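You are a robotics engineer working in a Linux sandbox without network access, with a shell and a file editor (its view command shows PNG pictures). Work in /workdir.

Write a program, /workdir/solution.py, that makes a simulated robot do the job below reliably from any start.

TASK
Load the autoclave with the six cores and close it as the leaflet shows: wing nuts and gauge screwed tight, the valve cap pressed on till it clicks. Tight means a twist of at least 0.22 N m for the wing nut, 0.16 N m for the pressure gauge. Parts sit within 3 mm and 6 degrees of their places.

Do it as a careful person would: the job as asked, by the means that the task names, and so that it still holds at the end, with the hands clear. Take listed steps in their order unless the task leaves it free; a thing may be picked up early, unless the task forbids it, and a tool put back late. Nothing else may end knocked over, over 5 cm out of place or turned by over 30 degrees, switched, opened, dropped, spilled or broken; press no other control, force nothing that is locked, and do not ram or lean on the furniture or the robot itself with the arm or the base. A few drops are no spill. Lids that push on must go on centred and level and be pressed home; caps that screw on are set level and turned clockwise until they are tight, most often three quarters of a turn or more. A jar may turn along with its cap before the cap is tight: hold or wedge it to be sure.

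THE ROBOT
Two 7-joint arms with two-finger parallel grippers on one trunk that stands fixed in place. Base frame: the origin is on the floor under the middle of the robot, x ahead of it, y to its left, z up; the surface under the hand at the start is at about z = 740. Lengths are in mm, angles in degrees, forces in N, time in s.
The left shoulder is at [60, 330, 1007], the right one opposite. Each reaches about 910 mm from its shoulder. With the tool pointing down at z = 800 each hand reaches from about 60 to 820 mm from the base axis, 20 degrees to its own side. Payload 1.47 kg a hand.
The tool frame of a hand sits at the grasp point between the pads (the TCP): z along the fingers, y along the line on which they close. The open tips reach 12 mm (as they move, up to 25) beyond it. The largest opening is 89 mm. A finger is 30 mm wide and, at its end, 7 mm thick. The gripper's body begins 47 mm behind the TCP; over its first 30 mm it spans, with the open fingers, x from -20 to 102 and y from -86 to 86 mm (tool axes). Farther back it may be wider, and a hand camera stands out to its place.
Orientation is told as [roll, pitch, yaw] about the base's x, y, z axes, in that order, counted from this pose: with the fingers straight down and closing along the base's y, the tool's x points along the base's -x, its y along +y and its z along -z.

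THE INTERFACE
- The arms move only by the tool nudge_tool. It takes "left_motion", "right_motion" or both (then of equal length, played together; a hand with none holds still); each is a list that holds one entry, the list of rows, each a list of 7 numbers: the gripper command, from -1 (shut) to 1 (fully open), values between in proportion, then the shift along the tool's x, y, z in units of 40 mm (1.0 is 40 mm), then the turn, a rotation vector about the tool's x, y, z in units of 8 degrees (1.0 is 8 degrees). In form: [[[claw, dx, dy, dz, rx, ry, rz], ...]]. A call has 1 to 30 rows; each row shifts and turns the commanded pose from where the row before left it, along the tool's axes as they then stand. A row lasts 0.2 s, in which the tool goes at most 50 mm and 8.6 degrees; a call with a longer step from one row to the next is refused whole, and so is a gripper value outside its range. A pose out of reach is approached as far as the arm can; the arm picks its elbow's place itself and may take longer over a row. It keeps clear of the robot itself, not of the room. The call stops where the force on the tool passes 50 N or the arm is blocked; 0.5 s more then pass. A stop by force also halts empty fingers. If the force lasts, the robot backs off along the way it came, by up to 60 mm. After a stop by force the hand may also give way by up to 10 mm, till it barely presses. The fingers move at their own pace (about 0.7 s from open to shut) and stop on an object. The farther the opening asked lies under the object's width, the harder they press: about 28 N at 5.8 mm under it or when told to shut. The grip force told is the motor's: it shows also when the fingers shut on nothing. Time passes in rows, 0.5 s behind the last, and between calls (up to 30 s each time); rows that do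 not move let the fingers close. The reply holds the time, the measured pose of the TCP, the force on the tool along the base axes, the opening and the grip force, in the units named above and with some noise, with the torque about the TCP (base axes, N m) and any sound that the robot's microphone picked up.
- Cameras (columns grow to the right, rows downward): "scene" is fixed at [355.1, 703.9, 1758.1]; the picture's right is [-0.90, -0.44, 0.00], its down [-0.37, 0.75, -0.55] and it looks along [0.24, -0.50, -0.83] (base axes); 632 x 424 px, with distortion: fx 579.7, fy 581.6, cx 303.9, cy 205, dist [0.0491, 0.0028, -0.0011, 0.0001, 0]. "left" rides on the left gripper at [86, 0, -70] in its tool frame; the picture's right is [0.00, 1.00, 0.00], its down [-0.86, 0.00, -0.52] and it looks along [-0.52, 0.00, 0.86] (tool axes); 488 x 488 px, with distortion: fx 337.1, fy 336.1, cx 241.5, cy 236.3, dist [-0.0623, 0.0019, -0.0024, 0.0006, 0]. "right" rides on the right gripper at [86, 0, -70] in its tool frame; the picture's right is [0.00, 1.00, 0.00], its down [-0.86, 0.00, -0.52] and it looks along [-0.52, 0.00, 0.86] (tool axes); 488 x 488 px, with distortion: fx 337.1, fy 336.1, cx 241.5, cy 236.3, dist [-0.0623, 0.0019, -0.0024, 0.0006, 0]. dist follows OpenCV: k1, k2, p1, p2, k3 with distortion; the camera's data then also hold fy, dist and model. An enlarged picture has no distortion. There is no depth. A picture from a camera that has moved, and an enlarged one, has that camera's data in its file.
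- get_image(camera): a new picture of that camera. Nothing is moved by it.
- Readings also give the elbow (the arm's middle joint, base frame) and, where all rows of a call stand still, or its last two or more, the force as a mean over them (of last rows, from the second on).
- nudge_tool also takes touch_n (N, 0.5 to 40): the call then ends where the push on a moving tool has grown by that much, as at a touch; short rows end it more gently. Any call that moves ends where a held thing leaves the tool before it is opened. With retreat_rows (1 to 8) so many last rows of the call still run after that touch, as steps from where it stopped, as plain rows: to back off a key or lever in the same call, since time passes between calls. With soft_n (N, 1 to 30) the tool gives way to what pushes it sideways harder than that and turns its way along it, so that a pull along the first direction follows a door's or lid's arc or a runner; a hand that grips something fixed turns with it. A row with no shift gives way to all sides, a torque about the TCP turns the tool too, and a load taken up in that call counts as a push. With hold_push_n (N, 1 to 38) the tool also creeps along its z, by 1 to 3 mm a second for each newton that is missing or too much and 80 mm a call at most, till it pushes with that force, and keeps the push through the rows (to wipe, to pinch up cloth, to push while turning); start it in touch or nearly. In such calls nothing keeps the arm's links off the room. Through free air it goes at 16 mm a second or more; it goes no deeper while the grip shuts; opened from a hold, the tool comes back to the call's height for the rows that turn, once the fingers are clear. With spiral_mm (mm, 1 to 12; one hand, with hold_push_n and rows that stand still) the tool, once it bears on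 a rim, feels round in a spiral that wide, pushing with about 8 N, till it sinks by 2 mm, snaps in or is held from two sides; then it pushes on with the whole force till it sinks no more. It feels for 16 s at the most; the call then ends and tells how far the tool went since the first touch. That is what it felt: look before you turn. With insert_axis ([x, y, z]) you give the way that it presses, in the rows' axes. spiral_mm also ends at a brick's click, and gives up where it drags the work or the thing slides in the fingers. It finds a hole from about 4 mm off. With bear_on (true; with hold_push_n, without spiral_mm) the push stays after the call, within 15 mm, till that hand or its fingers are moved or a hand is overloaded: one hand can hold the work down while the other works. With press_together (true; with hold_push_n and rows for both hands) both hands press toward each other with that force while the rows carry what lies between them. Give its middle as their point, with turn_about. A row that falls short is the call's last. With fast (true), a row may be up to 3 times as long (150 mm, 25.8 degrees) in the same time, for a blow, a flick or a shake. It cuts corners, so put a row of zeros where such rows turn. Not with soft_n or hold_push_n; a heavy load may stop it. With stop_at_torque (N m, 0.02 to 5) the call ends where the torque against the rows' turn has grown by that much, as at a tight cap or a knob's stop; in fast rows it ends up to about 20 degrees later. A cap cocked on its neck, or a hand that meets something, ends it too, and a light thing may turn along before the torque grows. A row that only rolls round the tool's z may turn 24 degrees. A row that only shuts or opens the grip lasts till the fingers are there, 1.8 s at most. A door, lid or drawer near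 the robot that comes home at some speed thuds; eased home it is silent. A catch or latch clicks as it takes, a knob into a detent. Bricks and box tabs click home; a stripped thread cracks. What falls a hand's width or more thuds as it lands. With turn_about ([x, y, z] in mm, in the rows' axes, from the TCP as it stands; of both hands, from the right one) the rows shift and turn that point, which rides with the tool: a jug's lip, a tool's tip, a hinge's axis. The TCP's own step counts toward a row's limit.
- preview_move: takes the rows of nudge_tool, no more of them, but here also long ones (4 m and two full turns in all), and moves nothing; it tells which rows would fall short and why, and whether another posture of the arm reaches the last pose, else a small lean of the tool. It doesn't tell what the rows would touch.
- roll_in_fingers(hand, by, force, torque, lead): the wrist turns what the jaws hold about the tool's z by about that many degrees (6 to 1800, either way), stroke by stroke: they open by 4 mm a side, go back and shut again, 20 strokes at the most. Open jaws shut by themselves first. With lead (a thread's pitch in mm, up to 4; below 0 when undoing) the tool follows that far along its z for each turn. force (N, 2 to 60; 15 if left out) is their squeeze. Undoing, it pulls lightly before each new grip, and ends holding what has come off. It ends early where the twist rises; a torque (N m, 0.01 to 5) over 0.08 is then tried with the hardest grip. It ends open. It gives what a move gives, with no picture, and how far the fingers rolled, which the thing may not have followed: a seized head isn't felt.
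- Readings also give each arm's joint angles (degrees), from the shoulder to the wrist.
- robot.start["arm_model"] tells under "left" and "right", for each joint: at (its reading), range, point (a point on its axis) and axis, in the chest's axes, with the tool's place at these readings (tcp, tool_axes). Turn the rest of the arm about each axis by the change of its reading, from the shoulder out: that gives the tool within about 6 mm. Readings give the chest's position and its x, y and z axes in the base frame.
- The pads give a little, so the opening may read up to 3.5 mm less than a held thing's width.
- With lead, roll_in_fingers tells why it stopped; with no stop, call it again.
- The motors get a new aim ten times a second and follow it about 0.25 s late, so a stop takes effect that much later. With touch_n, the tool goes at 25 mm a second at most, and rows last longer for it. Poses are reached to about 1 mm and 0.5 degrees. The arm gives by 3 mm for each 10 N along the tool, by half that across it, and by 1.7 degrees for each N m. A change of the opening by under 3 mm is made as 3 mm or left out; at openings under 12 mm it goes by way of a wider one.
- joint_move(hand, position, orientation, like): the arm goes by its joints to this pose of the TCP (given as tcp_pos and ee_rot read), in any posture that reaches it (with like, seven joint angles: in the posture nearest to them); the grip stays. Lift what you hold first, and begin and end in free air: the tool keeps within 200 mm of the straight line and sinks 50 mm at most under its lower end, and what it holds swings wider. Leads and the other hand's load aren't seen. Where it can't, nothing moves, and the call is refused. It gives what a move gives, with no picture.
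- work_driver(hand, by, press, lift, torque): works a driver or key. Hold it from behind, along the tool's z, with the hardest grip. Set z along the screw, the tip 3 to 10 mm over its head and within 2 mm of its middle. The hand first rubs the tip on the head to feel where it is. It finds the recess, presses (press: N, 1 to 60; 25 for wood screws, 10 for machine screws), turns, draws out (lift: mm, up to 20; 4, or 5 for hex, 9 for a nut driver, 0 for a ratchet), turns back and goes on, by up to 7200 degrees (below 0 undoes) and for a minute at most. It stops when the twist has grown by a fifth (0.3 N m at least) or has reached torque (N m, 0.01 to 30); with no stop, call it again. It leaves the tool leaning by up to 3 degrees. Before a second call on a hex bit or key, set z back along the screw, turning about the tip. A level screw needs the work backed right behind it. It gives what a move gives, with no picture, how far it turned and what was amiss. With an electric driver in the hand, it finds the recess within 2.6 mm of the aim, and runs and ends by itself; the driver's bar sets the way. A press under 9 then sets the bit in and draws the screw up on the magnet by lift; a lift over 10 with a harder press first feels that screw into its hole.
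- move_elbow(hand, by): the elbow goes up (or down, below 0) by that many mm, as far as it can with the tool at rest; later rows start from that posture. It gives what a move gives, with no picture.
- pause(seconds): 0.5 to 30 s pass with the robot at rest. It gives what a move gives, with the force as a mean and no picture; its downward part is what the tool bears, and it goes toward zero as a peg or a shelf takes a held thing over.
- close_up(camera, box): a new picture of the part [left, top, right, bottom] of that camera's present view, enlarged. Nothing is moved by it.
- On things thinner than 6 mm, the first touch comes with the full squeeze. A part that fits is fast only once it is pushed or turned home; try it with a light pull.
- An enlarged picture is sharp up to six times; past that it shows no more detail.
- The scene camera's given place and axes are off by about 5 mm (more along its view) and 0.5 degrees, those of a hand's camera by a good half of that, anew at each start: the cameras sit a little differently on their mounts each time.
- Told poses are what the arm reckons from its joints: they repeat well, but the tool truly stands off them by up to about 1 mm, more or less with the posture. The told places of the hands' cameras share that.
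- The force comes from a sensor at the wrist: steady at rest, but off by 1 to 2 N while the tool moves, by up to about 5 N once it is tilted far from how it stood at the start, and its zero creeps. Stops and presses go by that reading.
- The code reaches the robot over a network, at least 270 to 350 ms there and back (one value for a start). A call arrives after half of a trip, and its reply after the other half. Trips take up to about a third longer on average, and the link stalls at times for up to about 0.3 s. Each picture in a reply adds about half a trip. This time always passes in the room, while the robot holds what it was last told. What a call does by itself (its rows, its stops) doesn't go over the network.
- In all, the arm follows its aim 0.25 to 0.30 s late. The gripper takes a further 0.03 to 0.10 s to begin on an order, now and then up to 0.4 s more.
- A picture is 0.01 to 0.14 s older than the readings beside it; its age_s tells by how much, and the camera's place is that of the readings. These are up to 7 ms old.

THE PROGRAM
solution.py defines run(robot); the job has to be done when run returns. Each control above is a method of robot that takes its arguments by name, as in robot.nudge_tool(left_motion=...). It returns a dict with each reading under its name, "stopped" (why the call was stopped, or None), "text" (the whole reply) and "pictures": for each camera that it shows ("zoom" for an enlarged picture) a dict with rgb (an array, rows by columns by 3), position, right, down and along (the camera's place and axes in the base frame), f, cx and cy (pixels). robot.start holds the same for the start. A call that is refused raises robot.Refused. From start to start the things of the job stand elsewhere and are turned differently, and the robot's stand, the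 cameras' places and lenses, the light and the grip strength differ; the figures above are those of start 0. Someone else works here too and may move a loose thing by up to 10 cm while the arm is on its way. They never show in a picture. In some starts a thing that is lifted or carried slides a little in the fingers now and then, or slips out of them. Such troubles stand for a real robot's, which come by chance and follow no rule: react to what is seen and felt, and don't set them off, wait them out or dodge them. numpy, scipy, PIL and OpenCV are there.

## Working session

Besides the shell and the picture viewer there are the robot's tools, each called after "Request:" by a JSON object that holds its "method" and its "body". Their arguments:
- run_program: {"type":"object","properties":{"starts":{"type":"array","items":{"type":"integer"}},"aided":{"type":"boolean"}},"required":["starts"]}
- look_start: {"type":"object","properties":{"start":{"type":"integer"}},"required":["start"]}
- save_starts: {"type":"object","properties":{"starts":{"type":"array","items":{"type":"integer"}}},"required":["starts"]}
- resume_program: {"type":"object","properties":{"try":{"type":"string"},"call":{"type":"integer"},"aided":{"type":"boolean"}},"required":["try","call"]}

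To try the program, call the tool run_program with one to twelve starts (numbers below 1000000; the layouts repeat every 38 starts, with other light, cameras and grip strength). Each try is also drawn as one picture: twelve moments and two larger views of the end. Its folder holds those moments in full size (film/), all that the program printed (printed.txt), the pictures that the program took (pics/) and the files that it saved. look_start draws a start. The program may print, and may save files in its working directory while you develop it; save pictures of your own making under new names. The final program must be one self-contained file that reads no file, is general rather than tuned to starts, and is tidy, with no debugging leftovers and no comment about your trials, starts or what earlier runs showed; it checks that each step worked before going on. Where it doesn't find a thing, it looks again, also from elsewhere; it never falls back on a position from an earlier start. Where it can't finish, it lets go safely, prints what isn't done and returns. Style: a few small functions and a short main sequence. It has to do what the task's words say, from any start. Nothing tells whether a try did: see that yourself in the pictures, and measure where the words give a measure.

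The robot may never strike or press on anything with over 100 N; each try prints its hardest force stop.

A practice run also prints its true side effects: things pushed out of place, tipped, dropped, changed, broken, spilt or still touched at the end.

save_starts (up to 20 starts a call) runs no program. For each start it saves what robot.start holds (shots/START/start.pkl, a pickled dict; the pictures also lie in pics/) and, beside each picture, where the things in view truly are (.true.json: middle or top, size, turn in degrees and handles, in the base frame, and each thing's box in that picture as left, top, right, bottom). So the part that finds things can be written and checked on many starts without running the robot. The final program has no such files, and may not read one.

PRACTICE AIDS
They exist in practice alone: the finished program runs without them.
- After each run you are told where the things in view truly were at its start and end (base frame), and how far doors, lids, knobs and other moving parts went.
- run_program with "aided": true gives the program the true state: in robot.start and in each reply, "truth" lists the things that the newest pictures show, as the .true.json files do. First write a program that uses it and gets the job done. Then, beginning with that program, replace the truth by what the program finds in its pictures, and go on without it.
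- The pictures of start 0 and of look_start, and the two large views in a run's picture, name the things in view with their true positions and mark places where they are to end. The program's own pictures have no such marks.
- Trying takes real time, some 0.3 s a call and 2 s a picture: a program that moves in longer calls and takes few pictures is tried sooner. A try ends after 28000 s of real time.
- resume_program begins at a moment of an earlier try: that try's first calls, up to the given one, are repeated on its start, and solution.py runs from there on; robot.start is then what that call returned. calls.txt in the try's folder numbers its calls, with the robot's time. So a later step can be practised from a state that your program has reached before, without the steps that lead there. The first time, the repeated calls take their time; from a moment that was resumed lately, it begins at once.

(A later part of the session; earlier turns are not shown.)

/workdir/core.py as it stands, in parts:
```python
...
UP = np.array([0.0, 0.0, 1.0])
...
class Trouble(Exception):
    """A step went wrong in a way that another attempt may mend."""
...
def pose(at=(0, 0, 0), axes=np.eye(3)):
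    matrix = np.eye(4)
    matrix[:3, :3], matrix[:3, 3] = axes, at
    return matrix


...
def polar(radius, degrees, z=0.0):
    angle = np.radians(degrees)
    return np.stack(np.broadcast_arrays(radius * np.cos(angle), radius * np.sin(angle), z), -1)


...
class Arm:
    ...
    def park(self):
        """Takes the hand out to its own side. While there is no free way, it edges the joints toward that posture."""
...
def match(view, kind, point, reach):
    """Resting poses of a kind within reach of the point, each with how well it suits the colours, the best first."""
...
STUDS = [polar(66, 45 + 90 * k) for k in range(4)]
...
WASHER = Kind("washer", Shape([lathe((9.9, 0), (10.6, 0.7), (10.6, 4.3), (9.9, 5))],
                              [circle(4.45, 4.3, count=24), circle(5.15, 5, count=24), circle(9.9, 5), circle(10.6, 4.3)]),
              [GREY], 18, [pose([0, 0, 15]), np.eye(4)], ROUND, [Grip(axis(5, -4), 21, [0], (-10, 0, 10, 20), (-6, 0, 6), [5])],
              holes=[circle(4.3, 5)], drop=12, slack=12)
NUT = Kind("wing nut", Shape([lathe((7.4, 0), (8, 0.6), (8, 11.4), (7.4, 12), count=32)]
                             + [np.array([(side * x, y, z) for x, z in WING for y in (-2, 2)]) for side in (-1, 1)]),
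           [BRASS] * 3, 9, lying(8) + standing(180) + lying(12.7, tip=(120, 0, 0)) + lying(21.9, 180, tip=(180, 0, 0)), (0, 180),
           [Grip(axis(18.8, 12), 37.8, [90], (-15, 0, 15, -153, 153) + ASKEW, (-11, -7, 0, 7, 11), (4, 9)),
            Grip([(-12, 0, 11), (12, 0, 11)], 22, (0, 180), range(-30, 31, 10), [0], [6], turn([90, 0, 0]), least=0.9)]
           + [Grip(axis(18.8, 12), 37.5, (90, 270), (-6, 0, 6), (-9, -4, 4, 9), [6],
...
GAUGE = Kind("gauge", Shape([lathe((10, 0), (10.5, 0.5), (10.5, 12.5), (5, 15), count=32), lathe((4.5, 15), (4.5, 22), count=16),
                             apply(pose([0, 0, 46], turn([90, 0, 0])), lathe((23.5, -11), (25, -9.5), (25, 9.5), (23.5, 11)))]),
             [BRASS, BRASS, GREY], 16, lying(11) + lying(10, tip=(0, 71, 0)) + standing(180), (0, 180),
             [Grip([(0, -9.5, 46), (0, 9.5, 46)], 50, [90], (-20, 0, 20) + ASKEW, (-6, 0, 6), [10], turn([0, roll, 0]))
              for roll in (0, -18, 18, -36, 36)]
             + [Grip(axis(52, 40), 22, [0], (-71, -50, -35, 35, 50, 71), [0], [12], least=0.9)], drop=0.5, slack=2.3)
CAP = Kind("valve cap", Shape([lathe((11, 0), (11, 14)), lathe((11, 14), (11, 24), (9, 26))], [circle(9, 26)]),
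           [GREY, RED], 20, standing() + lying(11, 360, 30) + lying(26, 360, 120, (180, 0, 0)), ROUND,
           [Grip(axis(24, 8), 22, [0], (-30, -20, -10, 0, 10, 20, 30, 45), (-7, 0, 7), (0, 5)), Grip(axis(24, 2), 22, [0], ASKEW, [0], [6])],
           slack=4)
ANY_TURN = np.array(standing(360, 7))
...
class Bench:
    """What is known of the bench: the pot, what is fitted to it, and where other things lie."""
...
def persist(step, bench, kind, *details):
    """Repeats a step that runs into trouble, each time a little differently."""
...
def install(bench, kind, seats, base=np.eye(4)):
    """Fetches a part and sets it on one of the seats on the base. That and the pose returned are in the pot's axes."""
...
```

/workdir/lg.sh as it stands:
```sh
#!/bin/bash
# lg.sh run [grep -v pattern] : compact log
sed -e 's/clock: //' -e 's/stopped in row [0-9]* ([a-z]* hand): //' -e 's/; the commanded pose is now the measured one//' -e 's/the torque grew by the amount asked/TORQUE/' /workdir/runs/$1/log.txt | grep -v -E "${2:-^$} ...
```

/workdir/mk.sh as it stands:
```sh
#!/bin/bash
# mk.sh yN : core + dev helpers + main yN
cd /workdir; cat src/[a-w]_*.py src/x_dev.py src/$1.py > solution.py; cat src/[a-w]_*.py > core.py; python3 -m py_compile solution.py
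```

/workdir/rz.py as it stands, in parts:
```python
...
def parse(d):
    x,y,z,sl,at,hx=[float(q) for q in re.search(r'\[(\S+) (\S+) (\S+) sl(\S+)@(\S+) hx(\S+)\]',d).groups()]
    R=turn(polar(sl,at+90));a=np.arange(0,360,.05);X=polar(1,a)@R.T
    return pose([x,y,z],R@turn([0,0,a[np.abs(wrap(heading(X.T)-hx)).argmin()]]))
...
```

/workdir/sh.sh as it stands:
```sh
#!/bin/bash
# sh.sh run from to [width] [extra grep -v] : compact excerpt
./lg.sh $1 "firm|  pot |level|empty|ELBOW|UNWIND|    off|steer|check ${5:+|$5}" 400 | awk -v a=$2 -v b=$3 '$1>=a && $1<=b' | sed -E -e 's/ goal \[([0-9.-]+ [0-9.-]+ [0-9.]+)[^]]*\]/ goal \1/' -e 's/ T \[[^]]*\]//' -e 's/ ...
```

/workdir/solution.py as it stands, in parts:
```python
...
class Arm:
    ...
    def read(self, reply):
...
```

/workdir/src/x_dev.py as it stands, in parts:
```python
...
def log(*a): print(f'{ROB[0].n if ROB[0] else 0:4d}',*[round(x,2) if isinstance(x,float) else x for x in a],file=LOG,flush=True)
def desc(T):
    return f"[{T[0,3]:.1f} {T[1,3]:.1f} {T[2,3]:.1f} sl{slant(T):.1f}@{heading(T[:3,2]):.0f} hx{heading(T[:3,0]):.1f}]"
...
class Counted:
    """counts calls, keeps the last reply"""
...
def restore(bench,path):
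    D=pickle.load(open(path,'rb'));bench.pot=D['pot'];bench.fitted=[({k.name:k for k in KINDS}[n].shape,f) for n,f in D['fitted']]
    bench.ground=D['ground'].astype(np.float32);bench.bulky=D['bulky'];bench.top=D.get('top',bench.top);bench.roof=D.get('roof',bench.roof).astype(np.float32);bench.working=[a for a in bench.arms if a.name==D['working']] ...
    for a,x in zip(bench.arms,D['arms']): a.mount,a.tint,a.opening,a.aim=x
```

```bash
cd /workdir && for r in 057_start12; do ./sh.sh $r 0 600 170 | grep -v " off\|steer\|miss\|hover\|fallen"; grep -h "toppled" runs/$r/log.txt; done
```

```text
 0 CASE 051_start12
 0 TROUBLE dropped
 20 FALLEN core [-24.7 -20.2 -27.6 sl89.9@-28 hx62.1] 0.82 131 189 0
 20 plan loaded carrier left cost 0.18 of 230 direct tool [548.8 9.5 851.9 sl180.0@0 hx75.1] in part [0.0 0.0 91.9 sl180.0@0 hx75.0]
 28 shut left [548.6 9.3 851.9 sl179.7@-177 hx74.9] err [-0.83 -0.08 -0.39] w 7.6 F [-0.94 0.2 0.76] 637.3
 32 in hand [-1.1 0.5 91.5 sl179.5@-121 hx71.1] 0.72
 35 in hand [-1.2 0.2 91.4 sl179.6@-137 hx71.0] 0.67
 41 set: rise -3.0 gap 0.6 part [525.4 236.5 740.6 sl0.2@143 hx-150.0] goal 525.0 235.0 740.0 left [525.2 234.9 832.0 sl179.6@38 hx-79.0] w 7.6 F [-0.7 0.6 -4.5] 673.1 TO
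 60 FALLEN core [-32.8 253.6 -47.4 sl90.0@2 hx91.7] 0.84 102 190 0
 60 plan core left cost 0.81 of 32 relay [525.0 475.0 754.1 sl90.0@157 hx-112.7] tool [526.8 264.5 816.9 sl180.0@2 hx91.9] in part [0.0 -24.5 12.0 sl90.0@90 hx-180.0]
 67 shut left [527.1 264.6 817.6 sl179.5@-51 hx91.9] err [ 0.25 -0.1 0.79] w 24.0 F [-0.51 0.31 0.79] 744.4
 72 in hand [-1.9 -12.6 25.8 sl89.0@90 hx180.0] 0.98
 77 set: rise -3.0 gap -0.4 part [524.7 476.5 753.6 sl89.9@157 hx67.1] goal 525.0 475.0 754.1 left [512.8 479.3 779.7 sl178.9@142 hx-112.9] w 24.0 F [-0.1 0.5 1. ] 765.9 
 84 inspect core [513.93 479.63 754.1 ] score 0.89 [502.5 484.3 754.0 sl90.0@-18 hx72.0]
 87 fit [502.5 484.2 753.9 sl90.1@-23 hx67.2] 0.91
 87 plan core left cost 3.12 of 30 direct tool [528.8 475.8 772.7 sl120.7@166 hx134.7] in part [-18.9 -2.5 27.5 sl148.0@0 hx180.0]
 95 shut left [530.0 475.9 772.4 sl120.7@166 hx134.2] err [-0.21 -0.27 0.14] w 28.0 F [0.76 1.8 2.97] 803.0
 99 in hand [1.1 1.3 33.9 sl147.3@180 hx179.9] 0.88
 105 set: rise 1.9 gap 2.8 part [526.7 262.7 780.6 sl0.1@-146 hx-128.2] goal 526.9 263.1 777.8 left [536.3 277.2 809.8 sl147.4@-128 hx51.6] w 28.0 F [0. 1.6 1.8] 823.8 TO
 117 tray [-20.4 224.4 -65.0 sl0.0@-118 hx-149.4] -> [-20.4 224.2 -65.0 sl0.0@-84 hx-148.4] 0.7 core in tray [-13.31 -24.72 4.04]
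 117 plan loaded carrier left cost 0.12 of 127 direct tool [526.4 235.4 828.3 sl180.0@0 hx-120.7] in part [0.0 0.0 87.4 sl180.0@0 hx30.0]
 126 shut left [525.9 235.7 828.3 sl179.8@176 hx-120.6] err [ 0.09 -0.35 -0.11] w 8.0 F [0.06 0.61 0.93] 864.5
 131 in hand [-0.2 -0.7 87.3 sl178.8@90 hx29.9] 0.67
 139 set: rise -3.0 gap 0.9 part [548.8 10.5 761.1 sl0.5@158 hx-120.0] goal 548.6 10.4 760.2 left [549.2 10.6 848.4 sl179.3@-164 hx-90.1] w 8.0 F [-0.2 0.3 -4. ] 894.1 TO
 154 DONE ['[-0.5 -1.8 -81.1 sl0.0@0 hx-121.3]', '[0.7 -1.9 -47.1 sl0.0@-54 hx-118.9]', '[-12.7 -25.2 -44.1 sl0.0@0 hx-117.7]', '[29.5 -2.0 -44.1 sl0.0@0 hx-118.1]', '[-1
  14     empty 0.29 toppled 0.88
 117     empty 0.15 toppled 0.47
```

```bash
cd /workdir && grep -h SPILT runs/051_start{14,9,5,2}/log.txt | tr '\n' ';'; cat > src/y19.py <<'E'


def run(robot):
    import re
    def clock(name, call):
        line = [l for l in open(f'/workdir/runs/{name}/calls.txt') if re.match(rf'\s*{call}\b', l)][0]
        return min(abs(float(x) - robot.start['clock']) for x in re.findall(r'\d+\.\d+', line)[:1])
    cases = [(n, int(l.split()[0])) for n in ('051_start14', '051_start9', '051_start5', '051_start2') for l in open(f'/workdir/runs/{n}/log.txt') if 'SPILT' in l]
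    name, call = min(cases, key=lambda c: clock(*c))
    count = len([c for c in cases if c[0] == name and c[1] <= call])
    bench = Bench(Counted(robot))
    restore(bench, f'/workdir/runs/{name}/bench{call}.pkl')
    for arm in bench.arms:
        arm.aim = arm.pose
    log('CASE', name, count)
    first = []
    def again(bench, kind, *details):
        if first:
            first.clear()
            bench.working.pose = bench.working.pose.copy()
            raise Trouble('dropped')
        bench.near = bench.pot[:3, 3] if bench.doubt == 0.3 and not bench.relays else bench.near
        return install(bench, kind, *details)
    try:
        for kind, seat in [(WASHER, pose(STUDS[1] + 14 * UP)), (NUT, pose(STUDS[0] + 26.5 * UP)), (CAP, pose(polar(36, -90, 20.5))), (GAUGE, pose(44.5 * UP))][:count][::-1]:
            first.append(1)
            persist(again, bench, kind, seat @ ANY_TURN)
            log('DONE', kind.name, desc(bench.fitted[-1][1]))
    except Lost as e:
        log('LOST', e)
    bench.working.park()
E
./mk.sh y19
```

```text
 224 SPILT washer; 250 SPILT wing nut; 278 SPILT valve cap; 385 SPILT gauge; 214 SPILT washer; 244 SPILT wing nut; 274 SPILT valve cap; 303 SPILT gauge; 214 SPILT washer; 244 SPILT wing nut; 272 SPILT valve cap; 319 SPILT gauge; 221 SPILT washer; 251 SPILT wing nut; 279 SPILT valve cap;
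```

Request:
{"method": "resume_program", "body": {"try": "051_start9", "call": 303}}

```text
start 9: the program ran to its end; ended at 1588 s after 452 calls; force stops 0; side effects: none; picture: runs/058_start9/film.png
truly, at the start (base frame, mm): lower carrier middle [436.0, 203.0, 779.0], turned 179.0 degrees; core shelf middle [321.0, -5.0, 754.0], turned 164.0 degrees; concrete core middle [584.0, 223.0, 752.0], turned 48.0 degrees; concrete core middle [446.0, 351.0, 752.0], turned -87.0 degrees; concrete core middle [288.0, 115.0, 752.0], turned -85.0 degrees; concrete core middle [467.0, 298.0, 752.0], turned 38.0 degrees; concrete core middle [326.0, 346.0, 752.0], turned -58.0 degrees; concrete core middle [343.0, 117.0, 752.0], turned 101.0 degrees; red seal middle [627.0, 332.0, 744.0], turned 176.0 degrees; autoclave lid middle [640.0, -187.0, 760.0], turned -72.0 degrees; thick washer middle [345.0, -165.0, 757.0], turned -90.0 degrees; thick washer middle [345.0, -215.0, 757.0], turned -90.0 degrees; thick washer middle [345.0, -265.0, 757.0], turned -90.0 degrees; thick washer middle [345.0, -315.0, 757.0], turned -90.0 degrees; wing nut middle [288.0, -267.0, 748.0], turned 47.0 degrees; wing nut middle [444.0, -293.0, 748.0], turned 98.0 degrees
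truly, at the end (base frame, mm): lower carrier middle [436.0, 203.0, 779.0], turned 179.0 degrees; core shelf middle [321.0, -5.0, 754.0], turned 164.0 degrees; concrete core middle [584.0, 223.0, 752.0], turned 48.0 degrees; concrete core middle [446.0, 351.0, 752.0], turned -87.0 degrees; concrete core middle [288.0, 115.0, 752.0], turned -85.0 degrees; concrete core middle [467.0, 298.0, 752.0], turned 38.0 degrees; concrete core middle [326.0, 346.0, 752.0], turned -58.0 degrees; concrete core middle [343.0, 117.0, 752.0], turned 101.0 degrees; red seal middle [498.0, 9.0, 844.0], turned -114.0 degrees; autoclave lid middle [498.0, 11.0, 868.0], turned -90.0 degrees; thick washer middle [345.0, -165.0, 757.0], turned -90.0 degrees; thick washer middle [522.0, -17.0, 856.0], turned -176.0 degrees; thick washer middle [545.0, 57.0, 856.0], turned -44.0 degrees; thick washer middle [451.0, 57.0, 856.0], turned 77.0 degrees; wing nut middle [509.0, 36.0, 862.0], turned 163.0 degrees; wing nut middle [444.0, -293.0, 748.0], turned 98.0 degrees
```

```bash
cd /workdir && for r in 058_start9; do ./sh.sh $r 0 900 170 | grep -v " off\|steer\|miss\|hover\|fallen"; done
```

```text
 0 CASE 051_start9 4
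 0 TROUBLE dropped
 18 FALLEN gauge [82.3 4.5 19.5 sl76.0@167 hx-102.8] 0.71 0 54 0
 18 plan gauge left cost 1.47 of 106 relay [555.0 355.0 740.0 sl0.0@0 hx0.0] tool [529.2 19.5 885.9 sl132.8@30 hx13.4] in part [-6.0 -13.2 56.0 sl133.3@47 hx-69.8]
 26 shut left [528.9 18.7 885.8 sl132.7@29 hx13.3] err [0.35 0.16 0.18] w 49.6 F [ 0. -0.8 1.15] 654.1
 30 in hand [12.2 29.5 49.5 sl131.4@-121 hx-63.9] 0.74
 33 in hand [12.6 29.4 49.3 sl131.1@-122 hx-64.4] 0.73
 39 set: rise -3.0 gap -1.1 part [555.4 354.0 738.9 sl0.1@168 hx-149.8] goal 555.0 355.0 740.0 left [554.7 371.0 795.2 sl131.1@-104 hx143.7] w 49.6 F [ 0.8 -0.6 0.2] 680.
 46 inspect gauge [555. 355. 775.5] score 0.77 [553.0 353.0 740.0 sl0.0@0 hx30.0]
 52 fit [554.7 353.3 738.8 sl0.4@129 hx34.0] 0.99
 52 plan gauge left cost 0.12 of 85 direct tool [554.7 353.3 796.9 sl180.0@0 hx124.0] in part [0.0 0.0 58.1 sl180.0@0 hx-90.0]
 60 shut left [555.8 352.8 798.0 sl179.8@60 hx123.8] err [ 0.13 -0.31 0.52] w 49.6 F [-0.34 -0.43 0.61] 725.9
 66 in hand [3.0 -0.9 58.3 sl178.8@157 hx-89.7] 0.89
 69 set: rise -3.0 gap -0.7 part [498.4 10.2 884.3 sl0.2@86 hx-45.0] goal 497.9 8.9 885.0 left [499.5 12.1 942.6 sl179.1@64 hx-134.7] w 49.6 F [ 0. -0.3 0.7] 750.3 TOUCH
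 81 DONE gauge [-0.4 1.3 44.5 sl0.0@0 hx135.1]
 81 TROUBLE dropped
 98 FALLEN valve cap [-38.3 0.9 13.5 sl0.4@102 hx-6.0] 0.83 0 0 0
 98 plan valve cap left cost 0.62 of 57 direct tool [451.8 3.4 887.6 sl170.0@39 hx-141.1] in part [-10.3 0.0 34.0 sl170.0@-0 hx180.0]
 105 shut left [453.5 4.0 888.2 sl169.8@37 hx-141.0] err [1.03 0.61 0.54] w 21.7 F [-0.5 -0.22 0.9 ] 826.3
 109 in hand [-3.5 0.1 35.6 sl169.9@-179 hx-179.9] 0.92
 116 set: rise -3.0 gap 11.5 part [498.0 -25.7 872.1 sl0.2@-36 hx83.6] goal 497.8 -27.6 860.5 left [497.0 -35.4 906.5 sl169.8@83 hx-96.3] w 21.7 F [-0.4 0.8 0.4] 847.6 TO
 119 in hand [-4.0 0.1 35.3 sl170.5@-179 hx-179.9] 0.89
 123 set: rise -3.0 gap 0.7 part [498.1 -24.3 861.5 sl0.4@-58 hx83.3] goal 497.7 -26.8 860.7 left [497.1 -34.2 895.6 sl170.2@84 hx-96.7] w 21.7 F [-0.1 -0.3 1.2] 856.8 TO
 125 !! heard: snap
 135 DONE valve cap [-0.4 -35.0 20.5 sl0.0@0 hx1.9]
 135 TROUBLE dropped
 155 inspect wing nut [498.14 8.86 840.14] nothing
 161 inspect wing nut [585. -32. 740.] nothing
 165 inspect wing nut [320.33 -4.43 740. ] score 0.34 [288.3 13.6 740.0 sl0.0@0 hx60.0]
 168 fit [288.9 12.2 735.8 sl0.0@-33 hx53.7] 0.3
 173 inspect wing nut [340.67 117.87 740. ] score 0.34 [320.7 35.9 740.0 sl0.0@0 hx0.0]
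 176 inspect wing nut [320.67 35.87 750.95] score 0.33 [320.7 32.9 740.0 sl0.0@0 hx0.0]
 179 fit [301.6 32.1 760.0 sl179.9@154 hx31.8] 0.26
 182 inspect wing nut [436.03 204.12 740. ] nothing
 185 inspect wing nut [585.45 223.19 740. ] nothing
 188 inspect wing nut [283.76 117.18 740. ] score 0.34 [309.8 34.2 740.0 sl0.0@0 hx15.0]
 191 inspect wing nut [309.76 34.18 750.95] score 0.33 [310.8 32.2 740.0 sl0.0@0 hx15.0]
 194 fit [291.7 20.8 760.9 sl179.9@33 hx45.9] 0.32
 234 inspect wing nut [ 408.68 -356.88 748. ] score 0.86 [399.9 -350.1 748.0 sl90.0@-45 hx45.0]
 237 fit [400.0 -349.2 748.6 sl89.7@-46 hx44.0] 0.78
 237 plan wing nut right cost 2.08 of 40 direct tool [414.5 -364.2 770.6 sl145.3@134 hx-46.0] in part [0.0 21.9 20.9 sl125.0@-90 hx-90.0]
 244 shut right [414.9 -364.8 770.1 sl145.1@134 hx-46.1] err [ 0.22 -0.3 -0.52] w 38.0 F [-0.28 0.06 0.74] 1130.8
 249 in hand [-5.8 -0.3 29.7 sl125.1@-0 hx-89.9] 0.98
 256 set: rise -3.0 gap -0.5 part [545.0 55.0 865.9 sl0.3@77 hx-143.3] goal 544.8 55.6 866.5 right [558.1 38.7 887.8 sl125.3@128 hx126.5] w 38.0 F [-0.4 0.3 0.9] 1157.8 T
 270 DONE wing nut [46.2 46.9 26.5 sl0.0@0 hx37.3]
 270 TROUBLE dropped
 287 FALLEN washer [24.1 -26.4 13.7 sl1.2@160 hx1.5] 0.66 0 0 0
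 287 TROUBLE the washer lies where no hand can take it
 304 FALLEN washer [24.2 -26.6 13.7 sl1.2@171 hx1.6] 0.7 0 0 0
 304 TROUBLE the washer lies where no hand can take it
 321 FALLEN washer [24.2 -26.6 13.5 sl1.8@156 hx-2.0] 0.66 0 0 0
 321 TROUBLE the washer lies where no hand can take it
 338 FALLEN washer [24.1 -26.5 13.8 sl0.7@-93 hx-1.8] 0.67 0 0 0
 338 TROUBLE the washer lies where no hand can take it
 355 FALLEN washer [24.1 -26.5 14.0 sl1.1@-165 hx1.9] 0.65 0 0 0
 355 TROUBLE the washer lies where no hand can take it
 372 FALLEN washer [24.2 -26.7 13.9 sl0.9@-35 hx-0.6] 0.65 0 0 0
 372 TROUBLE the washer lies where no hand can take it
 389 FALLEN washer [24.1 -26.5 13.8 sl0.7@-155 hx0.4] 0.65 0 0 0
 389 TROUBLE the washer lies where no hand can take it
 411 inspect washer [492.8 7.4 998.2] nothing
 416 inspect washer [ 344.93 -314.71 742.5 ] score 0.89 [344.9 -315.7 740.0 sl0.0@0 hx0.0]
 420 fit [344.2 -315.1 755.6 sl0.3@108 hx-0.5] 0.94
 420 plan washer right cost 2.22 of 12 direct tool [350.7 -321.8 776.3 sl170.0@134 hx-45.5] in part [-9.3 0.0 20.7 sl170.0@0 hx-180.0]
 428 shut right [351.0 -321.3 776.0 sl169.7@135 hx-45.7] err [ 0.04 0.48 -0.05] w 20.7 F [-0.16 0.01 0.78] 1538.2
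 433 in hand [-6.7 -0.3 21.9 sl169.6@173 hx179.9] 0.9
 439 set: rise 4.0 gap 2.2 part [451.6 55.4 856.1 sl0.2@-178 hx-58.8] goal 451.2 55.6 853.9 right [446.0 64.3 876.5 sl169.5@-51 hx120.8] w 20.7 F [ 0.4 -0.1 1.1] 1560.8 T
 451 DONE washer [-46.9 47.1 14.0 sl0.0@0 hx1.8]
```

```bash
cd /workdir && ./mk.sh y9 && cp -r src src_run059 && python3 -c "import ast;ast.parse(open('solution.py').read())"
```

```text
(no output)
```

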